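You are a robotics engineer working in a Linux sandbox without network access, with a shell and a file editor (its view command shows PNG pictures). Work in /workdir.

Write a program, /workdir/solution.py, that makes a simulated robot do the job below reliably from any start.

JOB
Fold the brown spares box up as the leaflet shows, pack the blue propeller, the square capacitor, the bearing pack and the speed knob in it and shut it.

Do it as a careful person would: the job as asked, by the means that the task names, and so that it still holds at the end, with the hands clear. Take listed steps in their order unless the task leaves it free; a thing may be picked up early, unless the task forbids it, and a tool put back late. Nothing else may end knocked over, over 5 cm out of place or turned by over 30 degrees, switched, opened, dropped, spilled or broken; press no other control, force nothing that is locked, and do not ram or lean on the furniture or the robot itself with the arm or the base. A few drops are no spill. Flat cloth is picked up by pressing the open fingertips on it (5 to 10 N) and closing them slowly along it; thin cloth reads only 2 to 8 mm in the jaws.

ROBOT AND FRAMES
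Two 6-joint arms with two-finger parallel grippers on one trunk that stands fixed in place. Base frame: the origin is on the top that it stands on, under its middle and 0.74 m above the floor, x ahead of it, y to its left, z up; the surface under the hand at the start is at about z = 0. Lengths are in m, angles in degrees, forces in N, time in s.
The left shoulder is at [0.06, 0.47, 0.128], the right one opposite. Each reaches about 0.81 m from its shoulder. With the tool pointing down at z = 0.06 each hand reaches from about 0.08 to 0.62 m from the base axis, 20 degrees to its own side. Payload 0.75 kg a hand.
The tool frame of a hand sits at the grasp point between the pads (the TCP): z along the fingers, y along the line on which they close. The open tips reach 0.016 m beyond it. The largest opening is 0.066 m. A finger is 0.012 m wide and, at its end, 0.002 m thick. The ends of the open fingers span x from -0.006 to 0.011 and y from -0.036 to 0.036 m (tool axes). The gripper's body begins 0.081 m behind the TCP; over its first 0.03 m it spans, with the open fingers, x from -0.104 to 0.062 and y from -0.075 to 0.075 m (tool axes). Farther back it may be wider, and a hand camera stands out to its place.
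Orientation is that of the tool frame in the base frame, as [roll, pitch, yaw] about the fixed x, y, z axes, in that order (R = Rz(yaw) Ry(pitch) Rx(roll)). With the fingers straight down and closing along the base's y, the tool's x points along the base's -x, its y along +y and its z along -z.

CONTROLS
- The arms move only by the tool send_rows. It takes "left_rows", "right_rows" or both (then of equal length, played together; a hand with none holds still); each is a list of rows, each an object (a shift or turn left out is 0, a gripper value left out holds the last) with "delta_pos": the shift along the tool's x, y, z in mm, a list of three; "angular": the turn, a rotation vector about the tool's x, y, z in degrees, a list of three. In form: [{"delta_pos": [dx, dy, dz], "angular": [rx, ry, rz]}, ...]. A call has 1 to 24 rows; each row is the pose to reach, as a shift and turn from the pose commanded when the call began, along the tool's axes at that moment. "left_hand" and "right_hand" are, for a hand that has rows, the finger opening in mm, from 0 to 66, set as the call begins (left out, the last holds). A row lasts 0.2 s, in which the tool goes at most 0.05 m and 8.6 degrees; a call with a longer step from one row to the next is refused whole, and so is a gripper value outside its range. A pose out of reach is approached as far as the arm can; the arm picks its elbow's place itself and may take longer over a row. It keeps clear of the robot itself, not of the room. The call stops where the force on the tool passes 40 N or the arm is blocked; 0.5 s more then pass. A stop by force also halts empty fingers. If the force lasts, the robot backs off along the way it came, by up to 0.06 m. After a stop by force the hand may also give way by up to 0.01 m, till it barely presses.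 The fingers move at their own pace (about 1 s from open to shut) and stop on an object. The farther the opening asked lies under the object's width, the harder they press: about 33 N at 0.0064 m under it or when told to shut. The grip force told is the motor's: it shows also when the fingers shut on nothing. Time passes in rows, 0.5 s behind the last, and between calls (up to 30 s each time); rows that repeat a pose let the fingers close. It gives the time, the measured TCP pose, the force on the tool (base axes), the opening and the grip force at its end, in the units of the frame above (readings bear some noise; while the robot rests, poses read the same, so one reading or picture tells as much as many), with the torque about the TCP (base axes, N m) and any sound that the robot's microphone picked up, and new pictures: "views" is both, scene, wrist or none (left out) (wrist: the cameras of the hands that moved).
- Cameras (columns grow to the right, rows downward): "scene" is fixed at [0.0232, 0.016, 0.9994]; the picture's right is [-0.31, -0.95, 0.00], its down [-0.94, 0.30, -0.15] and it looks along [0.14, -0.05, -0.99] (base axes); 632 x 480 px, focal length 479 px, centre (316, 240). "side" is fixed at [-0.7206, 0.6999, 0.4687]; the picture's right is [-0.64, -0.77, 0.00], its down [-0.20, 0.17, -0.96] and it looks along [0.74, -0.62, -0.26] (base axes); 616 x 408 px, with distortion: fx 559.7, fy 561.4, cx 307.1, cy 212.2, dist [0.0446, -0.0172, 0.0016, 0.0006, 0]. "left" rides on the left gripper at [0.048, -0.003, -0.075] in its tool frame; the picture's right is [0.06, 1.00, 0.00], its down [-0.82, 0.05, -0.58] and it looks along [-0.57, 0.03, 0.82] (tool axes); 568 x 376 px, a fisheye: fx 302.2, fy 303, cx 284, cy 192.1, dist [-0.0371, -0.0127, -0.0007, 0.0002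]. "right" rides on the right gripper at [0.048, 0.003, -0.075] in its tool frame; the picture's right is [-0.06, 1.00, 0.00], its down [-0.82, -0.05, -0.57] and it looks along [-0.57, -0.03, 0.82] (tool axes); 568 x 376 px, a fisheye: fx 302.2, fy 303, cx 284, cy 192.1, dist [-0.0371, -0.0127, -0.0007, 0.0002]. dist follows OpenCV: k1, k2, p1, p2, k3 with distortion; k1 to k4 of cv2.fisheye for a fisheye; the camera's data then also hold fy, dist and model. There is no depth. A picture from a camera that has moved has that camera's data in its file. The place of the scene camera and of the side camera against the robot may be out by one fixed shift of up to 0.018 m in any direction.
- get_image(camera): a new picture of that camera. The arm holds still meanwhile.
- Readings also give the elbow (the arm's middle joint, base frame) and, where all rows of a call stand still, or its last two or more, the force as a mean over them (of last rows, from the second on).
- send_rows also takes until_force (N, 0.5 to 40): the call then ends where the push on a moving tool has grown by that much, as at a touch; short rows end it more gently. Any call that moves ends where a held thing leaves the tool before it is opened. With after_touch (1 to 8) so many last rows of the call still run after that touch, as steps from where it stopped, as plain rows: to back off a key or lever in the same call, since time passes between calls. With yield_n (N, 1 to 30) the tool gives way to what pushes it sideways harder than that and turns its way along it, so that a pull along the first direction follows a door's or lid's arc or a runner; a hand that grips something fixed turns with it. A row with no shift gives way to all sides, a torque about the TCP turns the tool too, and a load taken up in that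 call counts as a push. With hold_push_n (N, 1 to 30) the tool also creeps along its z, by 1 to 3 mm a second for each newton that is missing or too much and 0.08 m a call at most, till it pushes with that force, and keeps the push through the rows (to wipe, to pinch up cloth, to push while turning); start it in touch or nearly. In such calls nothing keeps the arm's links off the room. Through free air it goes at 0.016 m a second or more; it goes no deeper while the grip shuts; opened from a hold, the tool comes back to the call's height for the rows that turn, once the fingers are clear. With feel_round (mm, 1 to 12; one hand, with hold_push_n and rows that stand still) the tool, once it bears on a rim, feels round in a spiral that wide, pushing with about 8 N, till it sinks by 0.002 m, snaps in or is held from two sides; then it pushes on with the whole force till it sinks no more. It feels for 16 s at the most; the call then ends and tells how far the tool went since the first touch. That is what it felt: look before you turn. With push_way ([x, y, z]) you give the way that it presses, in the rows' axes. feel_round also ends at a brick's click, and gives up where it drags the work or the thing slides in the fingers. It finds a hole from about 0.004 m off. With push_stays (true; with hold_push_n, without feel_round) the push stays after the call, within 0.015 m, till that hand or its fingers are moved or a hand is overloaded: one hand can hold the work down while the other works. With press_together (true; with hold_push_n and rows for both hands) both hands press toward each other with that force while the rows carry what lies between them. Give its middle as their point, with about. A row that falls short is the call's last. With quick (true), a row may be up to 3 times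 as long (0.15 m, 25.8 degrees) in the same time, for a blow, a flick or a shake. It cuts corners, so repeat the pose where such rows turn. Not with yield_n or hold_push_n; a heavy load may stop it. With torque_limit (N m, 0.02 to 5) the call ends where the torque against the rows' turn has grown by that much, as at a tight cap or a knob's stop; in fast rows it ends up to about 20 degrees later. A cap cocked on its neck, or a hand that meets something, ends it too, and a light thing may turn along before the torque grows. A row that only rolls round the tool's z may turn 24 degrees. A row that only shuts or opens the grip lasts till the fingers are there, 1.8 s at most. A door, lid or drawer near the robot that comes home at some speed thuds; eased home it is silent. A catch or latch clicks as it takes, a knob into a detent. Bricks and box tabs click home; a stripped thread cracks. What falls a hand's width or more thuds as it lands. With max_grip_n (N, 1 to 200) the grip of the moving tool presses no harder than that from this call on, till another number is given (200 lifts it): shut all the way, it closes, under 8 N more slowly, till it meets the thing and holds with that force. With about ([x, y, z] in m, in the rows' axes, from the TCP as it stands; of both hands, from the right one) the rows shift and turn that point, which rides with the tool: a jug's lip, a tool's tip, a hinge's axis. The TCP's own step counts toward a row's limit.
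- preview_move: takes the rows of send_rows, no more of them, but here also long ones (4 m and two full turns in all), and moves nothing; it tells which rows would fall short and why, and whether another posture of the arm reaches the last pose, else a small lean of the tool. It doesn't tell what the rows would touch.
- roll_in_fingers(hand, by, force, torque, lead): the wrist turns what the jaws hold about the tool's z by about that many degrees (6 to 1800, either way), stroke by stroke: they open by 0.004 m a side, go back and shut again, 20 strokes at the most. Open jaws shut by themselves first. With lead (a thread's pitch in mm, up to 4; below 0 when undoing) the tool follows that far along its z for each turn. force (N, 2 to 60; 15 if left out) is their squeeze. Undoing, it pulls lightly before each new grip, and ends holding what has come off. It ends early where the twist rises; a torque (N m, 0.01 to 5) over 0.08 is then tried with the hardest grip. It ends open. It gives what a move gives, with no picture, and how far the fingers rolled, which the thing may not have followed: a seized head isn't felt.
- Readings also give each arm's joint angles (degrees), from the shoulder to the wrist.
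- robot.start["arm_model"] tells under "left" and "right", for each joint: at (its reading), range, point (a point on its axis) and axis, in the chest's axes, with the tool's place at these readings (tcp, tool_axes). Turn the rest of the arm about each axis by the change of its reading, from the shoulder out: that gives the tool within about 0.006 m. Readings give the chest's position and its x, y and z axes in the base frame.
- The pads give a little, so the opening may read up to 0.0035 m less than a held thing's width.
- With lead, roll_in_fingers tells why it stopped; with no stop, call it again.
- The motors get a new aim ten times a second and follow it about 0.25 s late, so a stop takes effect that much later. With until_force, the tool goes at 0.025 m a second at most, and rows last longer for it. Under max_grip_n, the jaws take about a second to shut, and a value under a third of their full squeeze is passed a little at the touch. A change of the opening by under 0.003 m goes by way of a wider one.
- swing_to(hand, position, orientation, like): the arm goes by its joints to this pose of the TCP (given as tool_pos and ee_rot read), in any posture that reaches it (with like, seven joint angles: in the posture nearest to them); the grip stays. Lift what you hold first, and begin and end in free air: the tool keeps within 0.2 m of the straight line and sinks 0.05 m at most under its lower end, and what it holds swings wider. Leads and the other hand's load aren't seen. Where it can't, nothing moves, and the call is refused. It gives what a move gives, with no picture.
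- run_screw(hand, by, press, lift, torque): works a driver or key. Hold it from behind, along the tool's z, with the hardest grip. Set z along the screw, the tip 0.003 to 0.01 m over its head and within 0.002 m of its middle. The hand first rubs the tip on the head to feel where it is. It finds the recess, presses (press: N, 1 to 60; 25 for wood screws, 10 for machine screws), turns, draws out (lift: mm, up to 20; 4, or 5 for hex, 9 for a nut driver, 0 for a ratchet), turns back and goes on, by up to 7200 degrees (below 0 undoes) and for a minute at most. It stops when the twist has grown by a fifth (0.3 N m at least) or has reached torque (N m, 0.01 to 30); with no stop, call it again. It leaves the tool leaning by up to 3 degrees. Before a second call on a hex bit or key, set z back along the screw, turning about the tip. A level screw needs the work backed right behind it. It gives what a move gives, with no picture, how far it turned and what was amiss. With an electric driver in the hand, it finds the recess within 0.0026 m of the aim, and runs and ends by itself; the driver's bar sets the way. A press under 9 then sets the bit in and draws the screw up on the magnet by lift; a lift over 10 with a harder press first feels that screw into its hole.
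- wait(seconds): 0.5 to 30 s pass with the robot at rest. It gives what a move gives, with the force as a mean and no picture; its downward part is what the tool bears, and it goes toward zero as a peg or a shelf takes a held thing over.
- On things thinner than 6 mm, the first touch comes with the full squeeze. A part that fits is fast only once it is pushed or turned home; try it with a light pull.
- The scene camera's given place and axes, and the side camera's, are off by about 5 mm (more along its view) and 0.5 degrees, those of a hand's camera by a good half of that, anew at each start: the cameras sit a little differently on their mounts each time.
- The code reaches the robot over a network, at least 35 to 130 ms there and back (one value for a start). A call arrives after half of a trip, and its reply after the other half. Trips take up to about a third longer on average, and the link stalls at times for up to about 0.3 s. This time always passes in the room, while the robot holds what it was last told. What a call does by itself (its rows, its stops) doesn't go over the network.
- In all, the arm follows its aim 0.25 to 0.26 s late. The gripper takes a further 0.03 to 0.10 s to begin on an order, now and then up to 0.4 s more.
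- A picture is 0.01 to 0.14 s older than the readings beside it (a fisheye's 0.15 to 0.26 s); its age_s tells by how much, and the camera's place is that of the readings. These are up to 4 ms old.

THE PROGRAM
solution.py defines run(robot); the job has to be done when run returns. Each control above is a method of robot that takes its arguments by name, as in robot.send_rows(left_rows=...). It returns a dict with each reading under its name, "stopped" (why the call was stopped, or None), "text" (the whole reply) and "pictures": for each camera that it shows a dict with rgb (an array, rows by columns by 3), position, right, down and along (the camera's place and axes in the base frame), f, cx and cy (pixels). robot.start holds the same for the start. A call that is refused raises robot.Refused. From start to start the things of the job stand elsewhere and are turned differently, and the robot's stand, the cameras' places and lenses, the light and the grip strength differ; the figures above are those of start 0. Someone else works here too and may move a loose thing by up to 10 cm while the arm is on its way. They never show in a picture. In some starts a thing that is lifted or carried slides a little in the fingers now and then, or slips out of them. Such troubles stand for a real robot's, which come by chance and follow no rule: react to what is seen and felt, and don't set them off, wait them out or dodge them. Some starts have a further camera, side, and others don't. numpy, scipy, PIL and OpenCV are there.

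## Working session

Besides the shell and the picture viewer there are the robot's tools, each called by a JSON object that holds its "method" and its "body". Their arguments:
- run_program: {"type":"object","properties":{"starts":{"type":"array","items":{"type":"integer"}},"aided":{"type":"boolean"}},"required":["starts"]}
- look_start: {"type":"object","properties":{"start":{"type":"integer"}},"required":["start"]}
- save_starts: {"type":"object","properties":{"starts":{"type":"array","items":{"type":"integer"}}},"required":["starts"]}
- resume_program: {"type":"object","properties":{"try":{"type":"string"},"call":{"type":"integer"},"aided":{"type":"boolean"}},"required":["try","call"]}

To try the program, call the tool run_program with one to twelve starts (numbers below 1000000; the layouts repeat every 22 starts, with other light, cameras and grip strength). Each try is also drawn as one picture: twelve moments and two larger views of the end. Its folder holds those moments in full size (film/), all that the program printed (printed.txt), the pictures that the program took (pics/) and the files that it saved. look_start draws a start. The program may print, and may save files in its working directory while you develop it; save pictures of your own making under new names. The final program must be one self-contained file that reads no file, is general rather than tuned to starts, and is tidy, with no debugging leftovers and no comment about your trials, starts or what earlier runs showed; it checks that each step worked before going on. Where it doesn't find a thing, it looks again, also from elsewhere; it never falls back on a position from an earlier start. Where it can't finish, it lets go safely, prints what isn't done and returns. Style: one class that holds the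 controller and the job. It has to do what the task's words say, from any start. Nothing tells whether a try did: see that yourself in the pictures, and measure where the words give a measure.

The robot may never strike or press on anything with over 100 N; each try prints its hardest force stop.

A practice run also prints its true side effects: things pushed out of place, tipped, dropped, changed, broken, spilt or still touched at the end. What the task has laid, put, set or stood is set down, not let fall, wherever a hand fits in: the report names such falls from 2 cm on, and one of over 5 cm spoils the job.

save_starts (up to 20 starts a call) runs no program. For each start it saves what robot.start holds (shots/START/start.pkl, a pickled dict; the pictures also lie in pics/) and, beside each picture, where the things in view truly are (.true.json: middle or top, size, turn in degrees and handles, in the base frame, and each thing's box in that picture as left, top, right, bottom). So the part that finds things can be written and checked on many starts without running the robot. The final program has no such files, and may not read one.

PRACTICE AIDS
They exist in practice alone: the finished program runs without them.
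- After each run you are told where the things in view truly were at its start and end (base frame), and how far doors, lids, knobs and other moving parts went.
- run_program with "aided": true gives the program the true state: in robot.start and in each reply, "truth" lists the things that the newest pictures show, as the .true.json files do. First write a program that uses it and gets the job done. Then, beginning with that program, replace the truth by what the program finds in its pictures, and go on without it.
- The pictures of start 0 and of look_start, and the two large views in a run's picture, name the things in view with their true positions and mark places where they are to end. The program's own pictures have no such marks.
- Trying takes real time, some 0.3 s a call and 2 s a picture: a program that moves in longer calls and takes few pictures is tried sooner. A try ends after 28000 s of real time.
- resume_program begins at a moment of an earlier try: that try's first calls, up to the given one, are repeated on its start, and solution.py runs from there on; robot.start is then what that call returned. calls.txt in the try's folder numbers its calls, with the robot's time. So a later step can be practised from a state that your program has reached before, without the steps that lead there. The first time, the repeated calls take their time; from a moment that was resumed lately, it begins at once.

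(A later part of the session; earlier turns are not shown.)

```bash
cd /workdir && sed -n 1,470p dev/main.py
```

```text
"""Folds the spares box, packs the four spares in it and shuts it.

Lengths are in mm, angles in degrees, forces in N.  The bench frame is the robot's base frame,
mirrored in y if need be so that the front of the box faces -y.  The arm on that side is the front
hand, the other one the back hand.  The box frame lies under the middle of the box's floor, with y
toward the lid; FAR and NEAR are its +x and -x sides.

A crease that is held for some seconds keeps about 0.6 of its angle, so panels are folded well past
the angle at which they are to stay.
"""
import contextlib
import itertools
import re

import cv2
import numpy as np
from scipy.ndimage import map_coordinates
from scipy.spatial.transform import Rotation

X, Y, Z = np.eye(3)
NO_FORCE = np.zeros(3)
HANDS = ("left", "right")
FAR, NEAR = 1, -1
BACK, FRONT = 1, -1

# The arms' soft joints: lag from friction (degrees), sag (degrees per N m), stiffness (N m per radian).
JOINTS = [0, 1, 3, 4, 5, 6]
LAG = np.array([0.33, 0.17, 0.45, 0.155, 0.125, 0.30])
LAG_PER_LOAD = np.array([0, 0.07, 0, 0, 0, 0])
SAG_PER_LOAD = np.array([0, 0.142, 0.14, 0, 0.4, 0])
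STIFFNESS = np.array([64., 230, 200, 100, 140, 10])

# Tool frame: the point between the fingertips, and points that bound the rest of the gripper.
TIP = np.array([3.3, 0, 16.6])
HULL = np.array([(x, y, z) for z in (-81, -140) for x, reach in ((-104, 22), (-65, 22), (-28, 72), (30, 72), (62, 15))
                 for y in np.linspace(-reach, reach, 5)])


def both_halves(half):
    return half + [(-x, y) for x, y in reversed(half)]


def blank_panels():
    """The flat blank: for each panel its parent, a point on its crease, the crease's axis and its outline."""
    panels = {
        "floor": (None, (0, 0), X, both_halves([(86.5, -79.2), (86.5, 79.1)])),
        "front": ("floor", (0, -79.2), -X, both_halves([(88, -127.1), (88, -79.2)])),
        "rim": ("front", (0, -127.1), -X, both_halves([(84.9, -133.8), (84.9, -127.1)])),
        "inner": ("rim", (0, -133.8), -X, both_halves([(28, -179.3), (31, -181.6), (64, -181.6), (67, -179.3),
                                                       (80.7, -179.3), (83.5, -133.8)])),
        "back": ("floor", (0, 79.1), X, both_halves([(88, 79.1), (88, 127.1)])),
        "lid": ("back", (0, 127.1), X, both_halves([(81.7, 127.1), (81.7, 275)])),
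        "flap": ("lid", (0, 275), X, both_halves([(77, 275), (65, 315)]))}
    for d in (FAR, NEAR):
        side = [(86.5, -75.7), (134.7, -75.7), (134.7, 75.7), (86.5, 75.7)]
        wing = [(81.7, 134), (96, 141), (110, 158), (121.5, 178), (121.5, 255), (81.7, 267)]
        panels["side", d] = ("floor", (d * 86.5, 0), -d * Y, np.multiply(side, (d, 1)))
        panels["wing", d] = ("lid", (d * 81.7, 0), -d * Y, np.multiply(wing, (d, 1)))
        for e, end in ((FRONT, 134.8), (BACK, 131.5)):
            ear = [(90, 75.7), (132.5, 75.7), (132.5, end - 19.7), (121.5, end), (90, end)]
            panels["ear", d, e] = (("side", d), (0, e * 75.7), e * X, np.multiply(ear, (d, e)))
    return panels


def unit(v):
    v = np.asarray(v, float)
    return v / (np.linalg.norm(v, axis=-1, keepdims=True) + 1e-12)


def rot(axis, degrees):
    x, y, z = axis
    k = np.array([[0, -z, y], [z, 0, -x], [-y, x, 0]])
    a = np.radians(degrees)
    return np.eye(3) + np.sin(a) * k + (1 - np.cos(a)) * k @ k


def pose(p=(0, 0, 0), r=np.eye(3)):
    m = np.eye(4)
    m[:3, :3], m[:3, 3] = r, p
    return m


def lying(x, y, yaw):
    return pose([x, y, 0], rot(Z, yaw))


def inv(m):
    return pose(-m[:3, :3].T @ m[:3, 3], m[:3, :3].T)


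def at(m, points):
    return np.asarray(points) @ m[:3, :3].T + m[:3, 3]


def hinge(point, axis, degrees):
    r = rot(axis, degrees)
    return pose(point - r @ point, r)


def arc(point, axis, start, end, m):
    """The poses through which m passes as it turns about a hinge."""
    angles = np.linspace(start, end, int(np.ceil(abs(end - start) / 6)) + 1)[1:]
    return [hinge(point, axis, a) @ m for a in angles]


def twist(x):
    return pose(x[:3], Rotation.from_rotvec(x[3:6], degrees=True).as_matrix())


def turn_of(m):
    return Rotation.from_matrix(m[:3, :3]).as_rotvec(degrees=True)


def squared(columns):
    u, _, v = np.linalg.svd(np.array(columns).T)
    return u @ v


def blend(a, b, t):
    r = a[:3, :3] @ Rotation.from_rotvec(t * turn_of(inv(a) @ b), degrees=True).as_matrix()
    return pose((1 - t) * a[:3, 3] + t * b[:3, 3], r)


def hand(p, yaw=90, lean=0, finger=0, tilt=0):
    """The tool pose that puts a fingertip at p.

    At yaw 0 the jaws close along y; lean lays the wrist toward -y and tilt toward +x; finger is the
    tip's distance from the middle of the jaws.
    """
    r = rot(Y, tilt) @ rot(X, lean) @ rot(Z, yaw) @ np.diag([-1., 1, -1])
    return pose(p - r @ (TIP + finger * Y), r)


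def drawn_back(m, distance):
    return m @ pose(-distance * Z)


def along_outline(outline, step=5):
    """Points along a closed outline and its direction at each; the direction is zero at the corners."""
    points, ways = [], []
    for a, b in zip(np.array(outline), np.roll(outline, -1, 0)):
        for t in np.linspace(0, 1, max(1, int(np.linalg.norm(b - a) / step)), endpoint=False):
            points.append([*(a + t * (b - a)), 0])
            ways.append([*unit(b - a) * (t > 0), 0])
    return np.array(points), np.array(ways)


def spun(part, times):
    return np.vstack([np.array(part) @ rot(Z, 360 * k / times)[:2, :2].T for k in range(times)])


def fill(image, outline, value=1):
    return cv2.fillPoly(image, [np.int32(np.round(16 * outline[:, :2]))], value, shift=4)


PANELS = blank_panels()
EDGES = {name: along_outline(panel[3]) for name, panel in PANELS.items()}
WORK_PLACE = np.array([185., -40, 4])
LID_PLACES = {NEAR: np.array([188., -28, 1]), FAR: np.array([172., -28, 14])}
FINGER_ROOM = both_halves([(70, -215), (145, -160), (145, 0)])

# Each spare: its outline, the turn after which it looks the same, the ways across it in which the jaws can
# close (direction, width), its place in the box (x, y, yaw), the yaw at which the hand has room there, and the
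# scores from which a match in a picture is likely and beyond doubt.
BLADE = [(12, -6), (21, -10), (31, -18), (41, -23), (48, -19), (53, -6), (53, 6), (48, 19), (41, 23), (31, 18),
         (21, 10), (12, 6), (6.5, 11.3)]
SPARES = {
    "blue propeller": dict(outline=spun(BLADE, 3), radius=54, period=120, across=[(a, 26) for a in (30, 90, 150)],
                           goal=(-31, 4, 0), hand=30, likely=0.85, sure=1.25),
    "square capacitor": dict(outline=spun([(19, -15), (19, 15)], 2), radius=24, period=180, across=[(90, 30), (0, 38)],
                             goal=(53, -22, 0), hand=0, likely=1.05, sure=1.3),
    "bearing pack": dict(outline=spun([(22.5, -17), (22.5, 17)], 2), radius=28, period=180, across=[(90, 34), (0, 45)],
                         goal=(50, 27, 0), hand=0, likely=0.85, sure=1.3),
    "speed knob": dict(outline=spun([(17, 0)], 24), radius=17, period=5, across=[(a, 34) for a in range(0, 180, 30)],
                       goal=(1, -43, 0), hand=90, likely=1.05, sure=1.5)}
GRASP_HEIGHT = 8
SETTING_TIME = 8
ABOVE_LID = hand([0, 230, 270], 0, -20)

# The part of the bench that is searched, as a grid of points.
CELL = 1.5
BENCH = np.dstack(np.meshgrid(np.arange(-180, 540, CELL), np.arange(-660, 660, CELL), [0.]))


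def distance_to(point):
    return np.linalg.norm(BENCH[..., :2] - point[:2], axis=2)


class Trouble(Exception):
    """A step did not go as planned."""


class BoxPacker:
    def __init__(self, robot):
        self.robot = robot
        self.reply = robot.start
        self.build_arms(1)
        self.offset = {h: np.zeros(6) for h in HANDS}
        self.mount = {name: np.zeros(6) for name in (*HANDS, "scene")}
        self.grey = {name: self.grey_of(robot.start["pictures"][name]["rgb"]) for name in self.mount}
        self.aim, self.sent, self.lag, self.push = {}, {}, {}, {}
        for h in HANDS:
            self.take_over(h)
        self.place = WORK_PLACE.copy()
        self.fold = {name: np.zeros(1) for name in PANELS}
        self.spares = {}
        self.bare = np.zeros(BENCH.shape[:2], bool)
        self.bench_end = self.card_edges(WORK_PLACE)[0][..., 0].max()
        self.album = []
        self.clicked = False

    # ------------------------------------------------------------------ the arms' model

    def build_arms(self, sign):
        """Sets up the bench frame, with y multiplied by sign, and both arms' kinematics in it."""
        start = self.robot.start
        self.mirror = np.diag([1., sign, 1, 1])
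        self.back, self.front = HANDS[::sign]
        chest = self.mirror @ pose(1000 * np.array(start["chest position"]), squared(start["chest axes"]))
        self.arm = {}
        for h in HANDS:
            m = start["arm_model"][h]
            self.arm[h] = dict(at=np.array(m["at"])[JOINTS], range=np.array(m["range"])[JOINTS],
                               point=at(chest, 1000 * np.array(m["point"])[JOINTS]),
                               axis=sign * unit(np.array(m["axis"])[JOINTS]) @ chest[:3, :3].T,
                               tool=chest @ pose(1000 * np.array(m["tcp"]), squared(m["tool_axes"])) @ self.mirror)

    def mirrored(self, m):
        return self.mirror @ m @ self.mirror

    def chain(self, h, q):
        """The tool's pose, and a point on each joint's axis and its direction."""
        arm, m, points, ways = self.arm[h], np.eye(4), [], []
        for point, axis, angle in zip(arm["point"], arm["axis"], q - arm["at"]):
            points.append(at(m, point))
            ways.append(m[:3, :3] @ axis)
            m = m @ hinge(point, axis, angle)
        return m @ arm["tool"], np.array(points), np.array(ways)

    def solve(self, h, goal, q):
        q = np.array(q, float)
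        for _ in range(50):
            m, points, ways = self.chain(h, q)
            miss = np.r_[(goal[:3, 3] - m[:3, 3]) / 1000, np.radians(turn_of(goal @ inv(m)))]
            if abs(miss).max() < 2e-5:
                break
            jac = np.vstack([np.cross(ways, m[:3, 3] - points).T / 1000, ways.T])
            step = np.degrees(np.linalg.solve(jac.T @ jac + 1e-6 * np.eye(6), jac.T @ miss))
            q += step * min(1, 15 / abs(step).max())
        return q

    def posture(self, h, goal, near):
        """The joint readings, close to those given, at which the tool truly is at goal; None if there are none."""
        q = self.solve(h, goal, near + self.offset[h])
        reached = np.linalg.norm(self.chain(h, q)[0][:3, 3] - goal[:3, 3]) < 0.5
        q -= self.offset[h]
        low, high = self.arm[h]["range"].T
        return q if reached and (q > low + 1.5).all() and (q < high - 1.5).all() else None

    def natural_posture(self, h, goal):
        out = at(goal, -200 * Z) - self.arm[h]["point"][1]
        bearing = np.degrees(np.arctan2(out[1], out[0])) * self.arm[h]["axis"][0][2]
        roll = turn_of(inv(self.chain(h, np.array([bearing, 10, 80, 0, 90, 0]))[0]) @ goal)[2]
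        return self.posture(h, goal, np.array([bearing, 10, 80, 0, 90, roll * self.arm[h]["axis"][0][2]]))

    def is_handy(self, h, goal):
        """Whether the arm reaches goal with room to its own shoulder and to the mast."""
        body = np.vstack([at(goal, HULL), at(goal, TIP)])
        if (not 215 < np.linalg.norm(at(goal, -200 * Z) - self.arm[h]["point"][1]) < 585
                or np.hypot(body[:, 0], body[:, 1]).min() < 50):
            return False
        q = self.natural_posture(h, goal)
        return q is not None and abs(q[5]) < 165 and 15 < q[4] < 121

    def read_pose(self, h):
        r = Rotation.from_euler("xyz", self.reply[h + "_ee_rot"], degrees=True).as_matrix()
        return self.mirrored(pose(1000 * np.array(self.reply[h + "_tool_pos"]), r))

    def read_joints(self, h):
        return self.solve(h, self.read_pose(h), np.array(self.reply[h + "_joint angles"])[JOINTS])

    def opening(self, h):
        return 1000 * self.reply[h + "_width"]

    def tool(self, h):
        """Where the tool is."""
        return self.chain(h, self.read_joints(h) + self.offset[h])[0]

    def goal(self, h):
        """Where the tool is meant to be."""
        return self.chain(h, self.aim[h] + self.offset[h])[0]

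    def command(self, h, q, lag=0, push=NO_FORCE):
        """The base-frame pose to command so that the soft joints come to rest at q, pushing with a force."""
        m, points, ways = self.chain(h, q)
        masses = (((points[1] + points[2]) / 2, 0.8, 1), ((points[2] + points[4]) / 2, 0.75, 2),
                  (at(m, [-10, 0, -125]), 0.9, 5))
        load = -0.00981 * sum(kg * np.cross(ways, p - points)[:, 2] * (np.arange(6) <= last) for p, kg, last in masses)
        press = np.degrees(np.cross(ways, at(m, TIP) - points) @ (push + Z) / 1000 / STIFFNESS)
        return self.mirrored(self.chain(h, q + lag * (LAG + LAG_PER_LOAD * abs(load)) - SAG_PER_LOAD * load + press)[0])

    # ------------------------------------------------------------------ moving

    def call(self, control, **arguments):
        try:
            self.reply = getattr(self.robot, control)(**arguments)
        except self.robot.Refused as refusal:
            raise Trouble(f"a move was refused ({refusal})") from refusal
        self.clicked |= "click" in self.reply["text"]

    def take_over(self, h):
        """Goes on from where the arm has stopped."""
        self.aim[h], self.lag[h], self.push[h] = self.read_joints(h), np.zeros(6), NO_FORCE
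        self.sent[h] = self.command(h, self.aim[h])

    def anchor(self, h):
        """Rows are relative, and stops and grips shift the pose that they start from; this makes it a known one."""
        with contextlib.suppress(Trouble):
            self.call("swing_to", hand=h, position=(self.sent[h][:3, 3] / 1000).tolist(),
                      orientation=Rotation.from_matrix(self.sent[h][:3, :3]).as_euler("xyz", degrees=True).tolist(),
                      like=np.insert(self.aim[h], 2, 0).tolist())

    def plan_rows(self, h, poses, push):
        q, lag, sent, rows = self.aim[h], self.lag[h], self.sent[h], []
        for i, m in enumerate(poses):
            new = self.posture(h, m, q)
            if new is None:
                raise Trouble(f"the {h} hand cannot reach its pose")
            q, lag = new, np.clip(lag + (new - q) / 0.1, -1, 1)
            force = self.push[h] + (push - self.push[h]) * min(1, (i + 1) / 3)
            wanted = self.command(h, q, lag, force)
            sent = blend(sent, wanted, 8.4 / max(8.4, np.linalg.norm(turn_of(inv(sent) @ wanted))))
            rows.append((sent, q, lag, force))
        return rows

    def move(self, paths, speed=150, spin=35, grip=None, push=None, hold=0, carrying=None):
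        """Takes hands along paths of bench-frame poses.

        grip and push give openings and lasting forces by hand; carrying names a thing that must stay in the fingers.
        """
        grip, push = grip or {}, push or {}
        paths = {h: [self.goal(h), *np.reshape(paths.get(h, self.goal(h)), (-1, 4, 4))] for h in {*paths, *grip, *push}}
        poses = {h: [] for h in paths}
        for legs in zip(*(zip(path, path[1:]) for path in paths.values())):
            seconds = max(max(np.linalg.norm(a[:3, 3] - b[:3, 3]) / speed, np.linalg.norm(turn_of(inv(a) @ b)) / spin)
                          for a, b in legs)
            count = max(1, int(np.ceil(seconds / 0.2 - 0.05)))
            for h, (a, b) in zip(paths, legs):
                poses[h] += [blend(a, b, (k + 1) / count) for k in range(count)]
        rows = {h: self.plan_rows(h, p + p[-1:] * max(hold, 3 - len(p) if push else 0), push.get(h, self.push[h]))
                for h, p in poses.items()}
        self.play(rows, grip, carrying)

    def play(self, rows, grip, carrying):
        while any(rows.values()):
            arguments = {h + "_hand": float(np.clip(width, 0, 66)) for h, width in grip.items()}
            for h in rows:
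                steps = [inv(self.sent[h]) @ row[0] for row in rows[h][:24]]
                arguments[h + "_rows"] = [{"delta_pos": s[:3, 3].tolist(), "angular": turn_of(s).tolist()} for s in steps]
            self.call("send_rows", **arguments)
            for h in rows:
                self.sent[h], self.aim[h], self.lag[h], self.push[h] = rows[h][:24][-1]
            stop = self.reply["stopped"] or ""
            slipped = "left the tool" in stop
            if slipped and not carrying:
                rows = self.rows_left(rows, int(re.search(r"row (\d+)", stop + " row 24")[1]))
            elif stop or "out of reach" in self.reply["text"]:
                for h in HANDS:
                    self.take_over(h)
                raise Trouble(f"the {carrying} has slipped out" if slipped else stop or "a pose was out of reach")
            else:
                rows, grip = {h: rows[h][24:] for h in rows}, {}

    def rows_left(self, rows, done):
        """The rows that remain after a stop, led into from where the stop has left both hands."""
        count, left = max(map(len, rows.values())), {}
        for h in HANDS:
            rest = rows.get(h, [(self.sent[h], self.aim[h], self.lag[h], self.push[h])] * count)[min(done, count - 1):]
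            self.take_over(h)
            left[h] = [(blend(self.sent[h], rest[0][0], t), *rest[0][1:]) for t in (0.25, 0.5, 0.75)] + rest
        return left

    @property
    def box(self):
        return lying(*self.place)

    def go(self, h, path=None, grip=None, push=None, **options):
        """Moves one hand; the path and the force are in the box frame."""
        self.move({h: self.goal(h) if path is None else self.box @ path}, grip=None if grip is None else {h: grip},
                  push=None if push is None else {h: self.box[:3, :3] @ push}, **options)

    def here(self, h):
        return inv(self.box) @ self.goal(h)

    def tip(self, h):
        return at(inv(self.box) @ self.tool(h), TIP)

    def pause(self, seconds):
        self.call("wait", seconds=seconds)

    def rise(self, h, height=70):
        """Eases off any push, then goes straight up."""
        m = self.here(h)
        way, easing = max(0, height - at(m, TIP)[2]), 4 * self.push[h].any()
        if way > 1 or easing:
            self.go(h, [m] * easing + [pose(way * Z) @ m], push=NO_FORCE)

    def travel(self, h, goal, **options):
        """Goes to a bench-frame pose round the arm's own shoulder, with the fingertips changing height evenly."""
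        q = self.natural_posture(h, goal)
        if q is None:
            raise Trouble(f"the {h} hand cannot reach its pose")
        postures = np.linspace(self.aim[h], q, 2 + int(abs(q - self.aim[h]).max() / 20))
        path = np.array([self.chain(h, q + self.offset[h])[0] for q in postures])
        heights = np.array([at(m, TIP)[2] for m in path])
        path[:, 2, 3] += np.linspace(heights[0], heights[-1], len(path)) - heights
        self.move({h: path[1:]}, **options)
        self.anchor(h)

    def let_go(self, h):
        """Frees a hand from whatever it was doing and takes it up, as far as that is possible."""
        for motion in (lambda: self.go(h, push=NO_FORCE, grip=self.opening(h) + 14, hold=3),
                       lambda: self.go(h, drawn_back(self.here(h), 45), speed=60),
                       lambda: self.rise(h, 110), lambda: self.anchor(h)):
            with contextlib.suppress(Trouble):
                motion()

    def persist(self, attempt, failure, tries=4):
        """Repeats attempt(number of the try) until it tells of success."""
        for number in range(tries):
            try:
                if attempt(number):
                    return
            except Trouble as trouble:
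                print(f"Trying again, because {trouble}.")
                for h in HANDS:
                    self.let_go(h)
        raise Trouble(failure)

    def stand_by(self, h):
        end = FRONT if h == self.front else BACK
        self.rise(h, 150)
        self.travel(h, hand([265, 420 * end, 190], 0), speed=200)

    def stand_back(self):
        for h in HANDS:
            self.stand_by(h)

    # ------------------------------------------------------------------ seeing

    @staticmethod
    def grey_of(rgb):
        """The tint in which a camera shows grey things."""
        pixels = cv2.blur(np.float32(rgb), (5, 5)).reshape(-1, 3)
        light = pixels.mean(1)
        grey = (light > 25) & (np.ptp(pixels, axis=1) < 0.34 * light)
        return np.median(pixels[grey] / light[grey, None], 0)

    def picture(self, name):
        view = dict(self.robot.get_image(camera=name)["pictures"][name], name=name, place=self.place)
        seat = self.mirror @ pose(1000 * np.array(view["position"]), squared([view[k] for k in ("right", "down", "along")]))
        if name in HANDS:
            view.update(joints=self.read_joints(name), opening=self.opening(name))
            seat = inv(self.read_pose(name)) @ seat
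        return self.develop(dict(view, seat=seat))

    def develop(self, view):
        """Adds colour channels to a view; "card" is 1 on card, -1 off it and 0 where a gripper may hide it."""
        red, green, blue = cv2.split(cv2.GaussianBlur(np.float32(view["rgb"] / self.grey[view["name"]]), (0, 0), 0.8))
        light = red + green + blue
```

```bash
cd /workdir && sed -n 470,900p dev/main.py
```

```text
        light = red + green + blue
        warm = (red - blue) / (light + 10)
        dark = light < 0.5 * np.percentile(light, 75)
        card = np.clip((warm - 0.075) / 0.035, -1, 1)
        card[(card < 0) & (dark | (warm < -0.08))] = 0
        return dict(view, light=light, warm=warm, green=(green - red) / (light + 10), dark=dark, card=card)

    def camera(self, view):
        name = view["name"]
        m = view["seat"] @ twist(self.mount[name])
        return self.chain(name, view["joints"] + self.offset[name])[0] @ m if name in HANDS else m

    def pixels(self, view, points):
        """Where bench-frame points show in a picture."""
        x, y, z = np.moveaxis(at(inv(self.camera(view)), points), -1, 0)
        k = view.get("dist", np.zeros(5))
        if view.get("model") == "fisheye":
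            r = np.hypot(x, y) + 1e-9
            t = np.minimum(np.arctan2(r, z), 1.45)
            s = t * np.polyval([*k[3::-1], 1], t * t) / r
            a, b = x * s, y * s
        else:
            a, b = x / z, y / z
            r2 = a * a + b * b
            s = np.polyval([k[4], k[1], k[0], 1], r2)
            a, b = (a * s + 2 * k[2] * a * b + k[3] * (r2 + 2 * a * a), b * s + 2 * k[3] * a * b + k[2] * (r2 + 2 * b * b))
        return np.stack([view["f"] * a + view["cx"], view.get("fy", view["f"]) * b + view["cy"]], -1)

    def from_above(self, view, image, grid):
        """An image of a view resampled on a grid of points; NaN outside the picture and behind the fingers."""
        top = cv2.remap(np.float32(image), np.float32(self.pixels(view, grid)), None, cv2.INTER_LINEAR, borderValue=np.nan)
        if view["name"] in HANDS:
            x, y, z = np.moveaxis(at(inv(self.camera(view)), grid) @ view["seat"][:3, :3].T, -1, 0)
            top[((x < -0.38 * z) & (45 * abs(y) > (8 - view["opening"] / 2) * x)) | (np.hypot(x, y) > 1.2 * z)] = np.nan
        return top

    @staticmethod
    def match(evidence, grid, outlines, yaws, margin):
        """The score (2 at best) and the x, y and yaw at which a shape has most evidence inside and least around it."""
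        evidence = cv2.GaussianBlur(np.nan_to_num(evidence), (0, 0), 1.0)
        reach = int((max(np.linalg.norm(o, axis=1).max() for o in outlines) + margin) / CELL) + 2
        best = (-np.inf, None)
        for yaw in yaws:
            inside = np.zeros((2 * reach + 1,) * 2, np.uint8)
            for outline in outlines:
                fill(inside, outline @ rot(Z, yaw)[:2, :2].T / CELL + reach)
            around = (cv2.distanceTransform(1 - inside, cv2.DIST_L2, 5) < margin / CELL) & (inside == 0)
            scores = cv2.filter2D(evidence, -1, inside / inside.sum() - around / around.sum(), borderType=cv2.BORDER_CONSTANT)
            if scores.max() > best[0]:
                best = (scores.max(), np.array([*grid.reshape(-1, 3)[scores.argmax(), :2], yaw]))
        return best

    def panel(self, name, **angles):
        """Takes points of the flat blank to where they are in the box frame, at the known or the given angles."""
        parent, point, axis, _ = PANELS[name]
        if parent is None:
            return np.eye(4)
        return self.panel(parent, **angles) @ hinge([*point, 1.5], axis, angles.get(name, self.angle(name)))

    def angle(self, name):
        return self.fold[name][0]

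    def card_edges(self, place):
        """Points along every panel's edge, on its outer and on its inner face, and the edge's direction."""
        frames = [lying(*place) @ self.panel(name) for name in EDGES]
        faces = [np.vstack([at(m, p + z * Z) for m, (p, _) in zip(frames, EDGES.values())]) for z in (0, 3)]
        return np.array(faces), np.vstack([way @ m[:3, :3].T for m, (_, way) in zip(frames, EDGES.values())])

    def silhouette(self, view):
        mask = np.zeros(view["card"].shape, np.uint8)
        for face in self.pixels(view, self.card_edges(view["place"])[0]):
            for outline in np.split(face, np.cumsum([len(p) for p, _ in EDGES.values()])[:-1]):
                fill(mask, outline)
        return mask

    def find_edges(self, view, reach):
        """Pairs points on the model's silhouette with card edges within reach pixels of them."""
        faces, ways = self.card_edges(view["place"])
        uv, mask = self.pixels(view, faces), self.silhouette(view)
        across = unit(self.pixels(view, faces[0] + ways) - uv[0])[:, ::-1] * [1, -1]
        index, normal = np.tile(np.arange(len(ways)), 2), np.vstack([across, -across])
        face = (uv[:, index] * normal).sum(-1).argmax(0)
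        start = uv[face, index]

        def probe(image, steps, order):
            spots = start[:, None] + np.array(steps)[:, None] * normal[:, None]
            return map_coordinates(np.float32(image), [spots[..., 1], spots[..., 0]], order=order, cval=np.nan)

        keep = (probe(mask, [-4, -2, 2, 4, 7], 0) == [1, 1, 0, 0, 0]).all(1)
        index, normal, face, start = index[keep], normal[keep], face[keep], start[keep]
        steps = np.arange(-reach - 4, reach + 5)
        warm, card = probe(np.clip(view["warm"], -0.02, 0.17), steps, 1), probe(view["card"], steps, 1)
        drop = np.nan_to_num(warm[:, 3:-5] - warm[:, 5:-3])
        good = (card[:, :-8] > 0.3) & (card[:, 8:] < -0.5) & (drop > 0.015)
        k = (drop * good * (1 - 0.5 * (steps[4:-4] / reach) ** 2))[:, 1:-1].argmax(1) + 1
        before, peak, after = (drop[np.arange(len(k)), k + j] for j in (-1, 0, 1))
        shift = k - reach + np.clip(0.5 * (after - before) / np.maximum(2 * peak - before - after, 1e-6), -1, 1)
        keep = good[np.arange(len(k)), k]
        return face[keep], index[keep], (start + shift[:, None] * normal)[keep], normal[keep]

    def fit(self, views, unknowns, reaches):
        """Adjusts arrays in place, each given with its spread, until the model's edges lie on the pictures'.

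        Returns the share of the edges that then fit, for each view.
        """
        slots = [(array, i) for array, _ in unknowns for i in range(len(array))]
        spread = np.concatenate([np.broadcast_to(s, len(array)) for array, s in unknowns])
        moved = np.zeros(len(slots))

        def misses():
            faces = {key: self.card_edges(place)[0] for key, place in {id(v["place"]): v["place"] for v in views}.items()}
            return [((found - self.pixels(v, faces[id(v["place"])][face, index])) * normal).sum(1)
                    for v, (face, index, found, normal) in zip(views, pairs)]

        for reach in reaches:
            pairs = [self.find_edges(v, reach if v["name"] in HANDS else max(3, reach // 2)) for v in views]
            miss, slopes = np.concatenate(misses()), []
            for array, i in slots:
                array[i] += 0.01
                slopes.append((miss - np.concatenate(misses())) / 0.01)
                array[i] -= 0.01
            jac, step = np.array(slopes).T, np.zeros(len(slots))
            for scale in (reach, reach / 2, reach / 4, reach / 6):
                weight = 0.1 / (1 + ((miss - jac @ step) / max(scale, 1)) ** 2)
                step = np.linalg.solve(jac.T @ (jac * weight[:, None]) + np.diag(spread ** -2.),
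                                       jac.T @ (weight * miss) - moved / spread ** 2)
            for (array, i), change in zip(slots, step):
                array[i] += change
            moved += step
        return np.array([(abs(m) < 2.5).sum() / (len(m) + 5) for m in misses()])

    def survey(self, h, *creases):
        """Measures where the box is, and the angles of creases, each given as (panel, expected, least, most)."""
        self.go(h, hold=2)
        views = [self.picture(h), self.picture("scene")]
        for name, expected, _, _ in creases:
            self.fold[name][0] = expected
        for reaches in ((16, 10, 6), (70, 50, 30, 16, 10)):
            self.fit(views, [(self.place, [20, 20, 8])], reaches)
            for name, expected, least, most in creases:
                def cover(angle):
                    self.fold[name][0] = angle
                    return sum((v["card"] * self.silhouette(v)).sum() for v in views) - 4 * abs(angle - expected)

                self.fold[name][0] = max([expected, *range(least, most + 1, 4)], key=cover)
            unknowns = [(self.place, [20, 20, 8]), *((self.fold[crease[0]], 6) for crease in creases)]
            if self.fit(views, unknowns, (16, 10, 6, 4)).min() > 0.6:
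                return
        raise Trouble("the box does not look as it should")

    def look_from(self, h, point, distance, attitudes):
        """Aims a hand's camera at a point in the first handy attitude (yaw, lean, tilt); None if there is none."""
        for yaw, lean, tilt in attitudes:
            m = hand(point, yaw, lean, 0, tilt) @ pose(TIP - [48, 0, -75] - distance * unit([-0.4, 0, 1]))
            if self.is_handy(h, m) and self.sprawl(m) < 150:
                self.travel(h, m, grip={h: 66}, hold=3)
                return self.picture(h)
        return None

    @staticmethod
    def sprawl(m):
        """How far the gripper sticks out toward the things that stand along the long sides of the bench."""
        body = at(m, np.vstack([HULL, TIP]))
        return (abs(body[:, 0] - 150) - 0.7 * body[:, 2]).max()

    # ------------------------------------------------------------------ getting ready

    def find_blank(self):
        """Finds the flat blank in the scene picture, with the arms out of the way."""
        self.stand_back()
        for _ in range(3):
            view = self.picture("scene")
            score, place = self.match(self.from_above(view, view["card"], BENCH), BENCH,
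                                      [np.array(p[3]) for p in PANELS.values()], range(-180, 180, 4), 25)
            if score > 0.9:
                self.place = view["place"] = place
                self.fit([view], [(place, 20)], (20, 12, 6))
                return view
        raise Trouble("the flat box is not in sight")

    def calibrate(self, attitudes):
        """Finds the blank, and from pictures of it the errors of the joint readings and of the cameras' mounts."""
        for _ in range(3):
            views = [self.find_blank()]
            for h, end in ((self.front, FRONT), (self.back, BACK)):
                for yaw, lean, tilt, out, distance in attitudes:
                    point = np.clip(at(self.box, [0, 40 + end * out, 0]), [130, -200, 0], [220, 30 + 100 * (end + 1), 0])
                    views.append(self.look_from(h, point, distance, [(-end * yaw, -end * (lean + more), tilt * share)
                                                                     for more, share in ((0, 1), (12, 0.5), (25, 0))]))
                self.stand_by(h)
            views = [v for v in views if v]
            places = {id(v["place"]): v["place"] for v in self.album + views}
            unknowns = [*((place, 30) for place in places.values()), (self.mount["scene"], [15] * 3 + [0.6] * 3)]
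            for h in HANDS:
                unknowns += [(self.offset[h], 2), (self.mount[h], [2] * 3 + [0.3] * 3)]
            before = [array.copy() for array, _ in unknowns]
            shares = self.fit(self.album + views, unknowns, (60, 45, 30, 20, 12, 8, 5, 4))
            if np.percentile(shares[-len(views):], 20) > 0.6:
                self.album += views
                self.place = self.place.copy()
                return
            for (array, _), old in zip(unknowns, before):
                array[:] = old
        raise Trouble("the pictures of the flat box do not agree")

    def get_bearings(self):
        for h in HANDS:
            self.anchor(h)
        self.find_blank()
        if abs(self.place[2]) > 90:
            self.build_arms(-1)
        self.calibrate([(0, 0, 20, 130, 300), (45, 25, -15, 90, 290), (90, -10, 0, 150, 280), (140, 25, 10, 90, 290),
                        (75, 15, 25, 110, 320)])

    # ------------------------------------------------------------------ the spares

    def spot(self, view, names, around, reach):
        """The best match for each named spare within reach of a point; also notes where the bench is bare."""
        low = np.maximum(0, (around[:2] - reach - BENCH[0, 0, :2]) / CELL).astype(int)
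        window = np.s_[low[1]:low[1] + int(2 * reach / CELL), low[0]:low[0] + int(2 * reach / CELL)]
        grid = BENCH[window] + 11 * Z
        light, warm, green = (self.from_above(view, view[k], grid) for k in ("light", "warm", "green"))
        grey = (abs(warm) < 0.06) & (abs(green) < 0.04)
        light = light / np.median(np.append(light[grey & (self.from_above(view, view["dark"], grid) < 0.5)], 400))
        unprinted = cv2.morphologyEx(np.nan_to_num(light, nan=1), cv2.MORPH_OPEN, np.ones((9, 9), np.uint8))
        printed = cv2.dilate(cv2.blur(1 - unprinted / np.fmax(light, unprinted + 0.01), (9, 9)), np.ones((21, 21), np.uint8))
        nearby = cv2.medianBlur(np.uint8(100 * np.where(grey, np.clip(unprinted, 0.1, 2), 1.1)), 71) / 100
        neutral = (0.08 - np.maximum(abs(warm), abs(green))) / 0.02
        signs = {"blue propeller": (-warm - 0.12) / 0.05,
                 "bearing pack": np.minimum(green - 0.06, green + warm - 0.01) / 0.03,
                 "square capacitor": np.min([(0.62 - unprinted / nearby) / 0.1, (printed - 0.15) / 0.1, neutral], 0),
                 "speed knob": np.minimum((light - 1.15) / 0.08, neutral)}
        self.bare[window] |= grey & (light > 0.65) & (light < 1.25)
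        found = {}
        for name in names:
            sign = np.nan_to_num(np.clip(signs[name], -1, 1))
            sign = cv2.morphologyEx(np.float32(sign), cv2.MORPH_CLOSE, np.ones((5, 5), np.uint8))
            found[name] = self.match(sign, grid, [SPARES[name]["outline"]], range(0, SPARES[name]["period"], 5), 8)
        return found

    def look_down(self, point, distance, slant=0):
        tilts = sorted((0, -15, 15, -28, 28), key=lambda tilt: abs(tilt - slant))
        attitudes = [(yaw, lean, tilt) for lean in (-10, 5, 20, -30) for tilt in tilts for yaw in (90, 45, 135)]
        return self.look_from(self.front, np.array([*point[:2], 0]), distance, attitudes)

    def search(self, names):
        """Looks over the bench in front of the box, and farther afield while a spare is still missing."""
        near = [(260, -420), (300, -220), (180, -130), (70, -220), (180, -320)]
        wide = [(-20, -250), (120, -20), (300, -20), (420, -200), (420, -400), (280, -560)]
        best = dict.fromkeys(names, (0, None))
        self.bare[:] = False
        self.rise(self.front, 150)
        for point in np.array(near + wide, float):
            if tuple(point) in wide and all(best[name][0] > SPARES[name]["sure"] for name in names):
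                break
            view = self.look_down(point, 330)
            for name, found in self.spot(view, names, point, 220).items() if view else ():
                best[name] = max(best[name], found, key=lambda f: f[0])
        for name, (score, place) in best.items():
            if score < SPARES[name]["likely"]:
                raise Trouble(f"the {name} is not in sight")
            self.spares[name] = place

    def locate(self, name):
        """Looks closely at a spare, from several sides if a lamp glares on it, and follows it if it has been moved."""
        for _ in range(3):
            before = 0
            for slant in (0, -24, 24, 0):
                last = self.spares[name]
                view = self.look_down(last, 220, slant * (before < SPARES[name]["sure"]))
                score, place = self.spot(view, [name], last, 170)[name] if view else (0, None)
                if score > SPARES[name]["likely"]:
                    agrees = np.linalg.norm(place[:2] - last[:2]) < 20
                    self.spares[name] = last if agrees and score < before - 0.1 else place
                    if agrees and (before or score > SPARES[name]["sure"]):
                        return
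                    before = score
            self.search([name])
        raise Trouble(f"the {name} cannot be seen well enough")

    def best_grasp(self, name, upright):
        """The roomiest handy grasp as (pose, width), or None; an upright one suits the spare's place in the box."""
        x, y, yaw = self.spares[name]
        others = [at(lying(*place), along_outline(SPARES[other]["outline"])[0])[:, :2]
                  for other, place in self.spares.items() if other != name]
        others = np.vstack([*others, spun([(42, 0)], 36), self.arm[self.front]["point"][0][:2] + spun([(100, 0)], 90)])
        across = [(way, width) for way, width in SPARES[name]["across"] if not upright or width == SPARES[name]["across"][0][1]]
        grasps = []
        for (way, width), flip, lean in itertools.product(across, (-90, 90), (0,) if upright else (0, 20, -20, 35, -35)):
            m = hand([x, y, GRASP_HEIGHT], yaw + way + flip)
            m = hinge([x, y, GRASP_HEIGHT], m[:3, 1], lean) @ m
            tips = at(m, TIP + np.outer([-1, 1], Y) * (width / 2 + 12))[:, None, :2]
            room = np.linalg.norm(others - tips, axis=2).min()
            turn = np.linalg.norm(turn_of(inv(self.goal(self.front)) @ m))
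            grasps.append((abs(lean) + width + turn / 10 + 6 * max(0, 15 - room) + max(0, self.sprawl(m) - 170), m, width))
        return next(((m, width) for _, m, width in sorted(grasps, key=lambda g: g[0]) if self.is_handy(self.front, m)), None)

    def pick(self, name, grasp):
        """Grips a spare and returns the tool's pose relative to it."""
        h, (m, width) = self.front, grasp
        self.travel(h, pose(55 * Z) @ m, grip={h: 66}, hold=3)
        score, place = self.spot(self.picture(h), [name], self.spares[name], 90)[name]
        if score > 0.95 and np.linalg.norm((place - self.spares[name])[:2]) > 12:
            raise Trouble(f"the {name} has moved")
        self.move({h: pose(25 * Z) @ m}, grip={h: width + 15}, speed=60)
        self.move({h: m}, speed=40, hold=1)
        self.move({}, grip={h: 0}, hold=4)
        if self.opening(h) < 12:
            raise Trouble(f"the {name} is not between the fingers")
        return inv(lying(*self.spares[name])) @ m

    def carry(self, name, path):
        """Takes the held spare along tool poses and sets it down at the last, or else back where it was."""
        h, behind = self.front, [self.goal(self.front)]
        try:
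            for m in [pose(36 * Z) @ behind[0], *path[:-1], pose(34 * Z) @ path[-1], pose(8 * Z) @ path[-1]]:
                self.travel(h, m, speed=110, carrying=name)
                behind.insert(0, m)
                if self.opening(h) < 12:
                    raise Trouble(f"the {name} has slipped out")
            behind = path[-1:]
        finally:
            if self.opening(h) > 12:
                self.move({h: behind}, speed=30, hold=2)
                self.move({}, grip={h: self.opening(h) + 8}, hold=3)
            self.spares[name][:2] = at(self.tool(h), TIP)[:2]
        self.move({h: pose(60 * Z) @ path[-1]}, speed=80)

    @staticmethod
    def cross_out(cells, place, outline):
        fill(cells, (at(lying(*place), np.insert(outline, 2, 0, 1)) - BENCH[0, 0]) / CELL, 0)

    def work_room(self, places):
        """For each point of the bench, the distance to the room that the blank needs at these places."""
        free = np.ones(BENCH.shape[:2], np.uint8)
        for place, outline in itertools.product(places, [p[3] for p in PANELS.values()] + [FINGER_ROOM]):
            self.cross_out(free, place, outline)
        return cv2.distanceTransform(free, cv2.DIST_L2, 5) * CELL

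    def free_spot(self, name, room, ignored=()):
        """A bare spot for a spare that is easy to reach and clear of the room and of other spares; or None."""
        x, y, radius = BENCH[..., 0], BENCH[..., 1], SPARES[name]["radius"]
        covered = [distance_to(place) < SPARES[spare]["radius"] + 10 for spare, place in self.spares.items()]
        bare = cv2.morphologyEx(np.uint8(np.any([self.bare, *covered], 0)), cv2.MORPH_CLOSE, np.ones((5, 5), np.uint8))
        for other in self.spares.keys() - {name, *ignored}:
            self.cross_out(bare, self.spares[other], SPARES[other]["outline"])
        gap = np.minimum(cv2.distanceTransform(bare, cv2.DIST_L2, 5) * CELL, room - 8) - radius
        allowed = ((gap > 5) & (distance_to(self.arm[self.front]["point"][0]) > 200)
                   & (x > 0) & (x < self.bench_end - 35) & (y > -515) & (y < -150))
        merit = np.where(allowed, np.minimum(gap, 15) - distance_to(self.spares[name]) / 50 - 8 * (x < 60), -np.inf)
        return BENCH.reshape(-1, 3)[merit.argmax()] if allowed.any() else None

    def next_move(self, name, room):
        """The spare to move, and where to, so as to get this one out of the room: itself, or one that blocks it."""
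        others = [other for other in SPARES if other != name]
        for blockers in (group for size in range(len(SPARES)) for group in itertools.combinations(others, size)):
            spot = self.free_spot(name, room, blockers)
            if spot is not None:
                wider = np.minimum(room, distance_to(spot) - SPARES[name]["radius"])
                moves = [*((other, self.free_spot(other, wider)) for other in blockers), (name, spot)]
                if all(to is not None for _, to in moves):
                    return moves[0]
        raise Trouble(f"there is no room to put the {name} aside")

    def park(self, wanted, room):
        """Puts a spare aside, or else one that blocks it; tells whether it was the wanted one."""
        name, _ = self.next_move(wanted, room)
        self.locate(name)
        still, spot = self.next_move(wanted, room)
        if still != name:
            return False
        grasp = self.best_grasp(name, upright=False)
        if grasp is None:
            raise Trouble(f"the {name} is out of reach")
        held = inv(lying(*self.spares[name])) @ grasp[0]
        places = [np.array([*spot[:2], self.spares[name][2] + turn]) for turn in (0, -30, 30, -60, 60, -90, 90, -135, 135)]
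        place = next((p for p in places if self.is_handy(self.front, lying(*p) @ held)), None)
        if place is None:
            raise Trouble(f"the spot for the {name} is out of reach")
        self.pick(name, grasp)
        self.carry(name, [lying(*place) @ held])
        self.spares[name] = place
        return name == wanted

    def clear_bench(self):
        """Puts aside the spares that lie where the blank will be slid and folded, the largest first."""
        for _ in range(4):
            self.search(list(SPARES))
            self.bench_end = max(self.bench_end, self.card_edges(self.place)[0][..., 0].max(),
                                 *(place[0] + 15 for place in self.spares.values()))
            room = self.work_room(np.linspace(self.place, WORK_PLACE, 12))
            cells = {name: np.int32((p[:2] - BENCH[0, 0, :2]) / CELL) for name, p in self.spares.items()}
            in_the_way = [name for name, (i, j) in cells.items() if room[j, i] < SPARES[name]["radius"] + 8]
            if not in_the_way:
                return
            for name in sorted(in_the_way, key=lambda name: -SPARES[name]["radius"]):
                self.persist(lambda _: self.park(name, room), f"the {name} could not be put aside", 8)
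        raise Trouble("the spares stay in the way")

    def slide_blank(self, number):
        """Slides the blank, under two fingertips, to where both hands reach all of it."""
        if number:
            self.find_blank()
        self.rise(self.front, 110)
        self.travel(self.front, hand(at(self.box, [0, -140, 0]) * [0.5, 1, 0] + [95, 0, 130], 90, 20), grip={self.front: 66})
        self.survey(self.front)
        if (abs(self.place - WORK_PLACE) < np.multiply([4, 6, 1.5], 1 + number / 4)).all():
            return True
        paths = {}
        for h, y, leans in ((self.front, -140, (20, 35)), (self.back, 110, (-20, 0, 12, 24))):
            spot = [np.clip(170 - at(self.box, [0, y, 0])[0], -60, 60), y, 3]
            points = [at(lying(*place), spot) for place in np.linspace(self.place, WORK_PLACE, 5)]
            lean = next((a for a in leans if self.is_handy(h, hand(points[0], 0, a))), leans[-1])
            paths[h] = [hand(p, 0, lean) for p in points]
            self.travel(h, pose(100 * Z) @ paths[h][0], grip={h: 0})
        self.move({h: pose(15 * Z) @ path[0] for h, path in paths.items()}, speed=100)
        self.move({h: path[0] for h, path in paths.items()}, speed=40)
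        force = 9 + 2 * number
        self.move({}, push=dict.fromkeys(HANDS, -force * Z))
        self.move(paths, speed=30, hold=1,
                  push={h: force * (0.5 * unit(path[-1][:3, 3] - path[0][:3, 3]) - Z) for h, path in paths.items()})
        self.move({}, push=dict.fromkeys(HANDS, NO_FORCE))
        self.move({h: pose(60 * Z) @ path[-1] for h, path in paths.items()}, speed=80)
        return False

    def position_blank(self):
        self.persist(self.slide_blank, "the flat box does not slide to the middle", 7)
        self.calibrate([(0, 0, 25, 130, 260), (0, 35, -25, 130, 240), (50, -15, -20, 150, 230), (100, 0, 0, 170, 200),
                        (150, 20, 10, 110, 260), (90, 45, 0, 60, 230), (60, 15, 30, 60, 300), (-45, 10, 0, 130, 240)])

    # ------------------------------------------------------------------ holding the box
```

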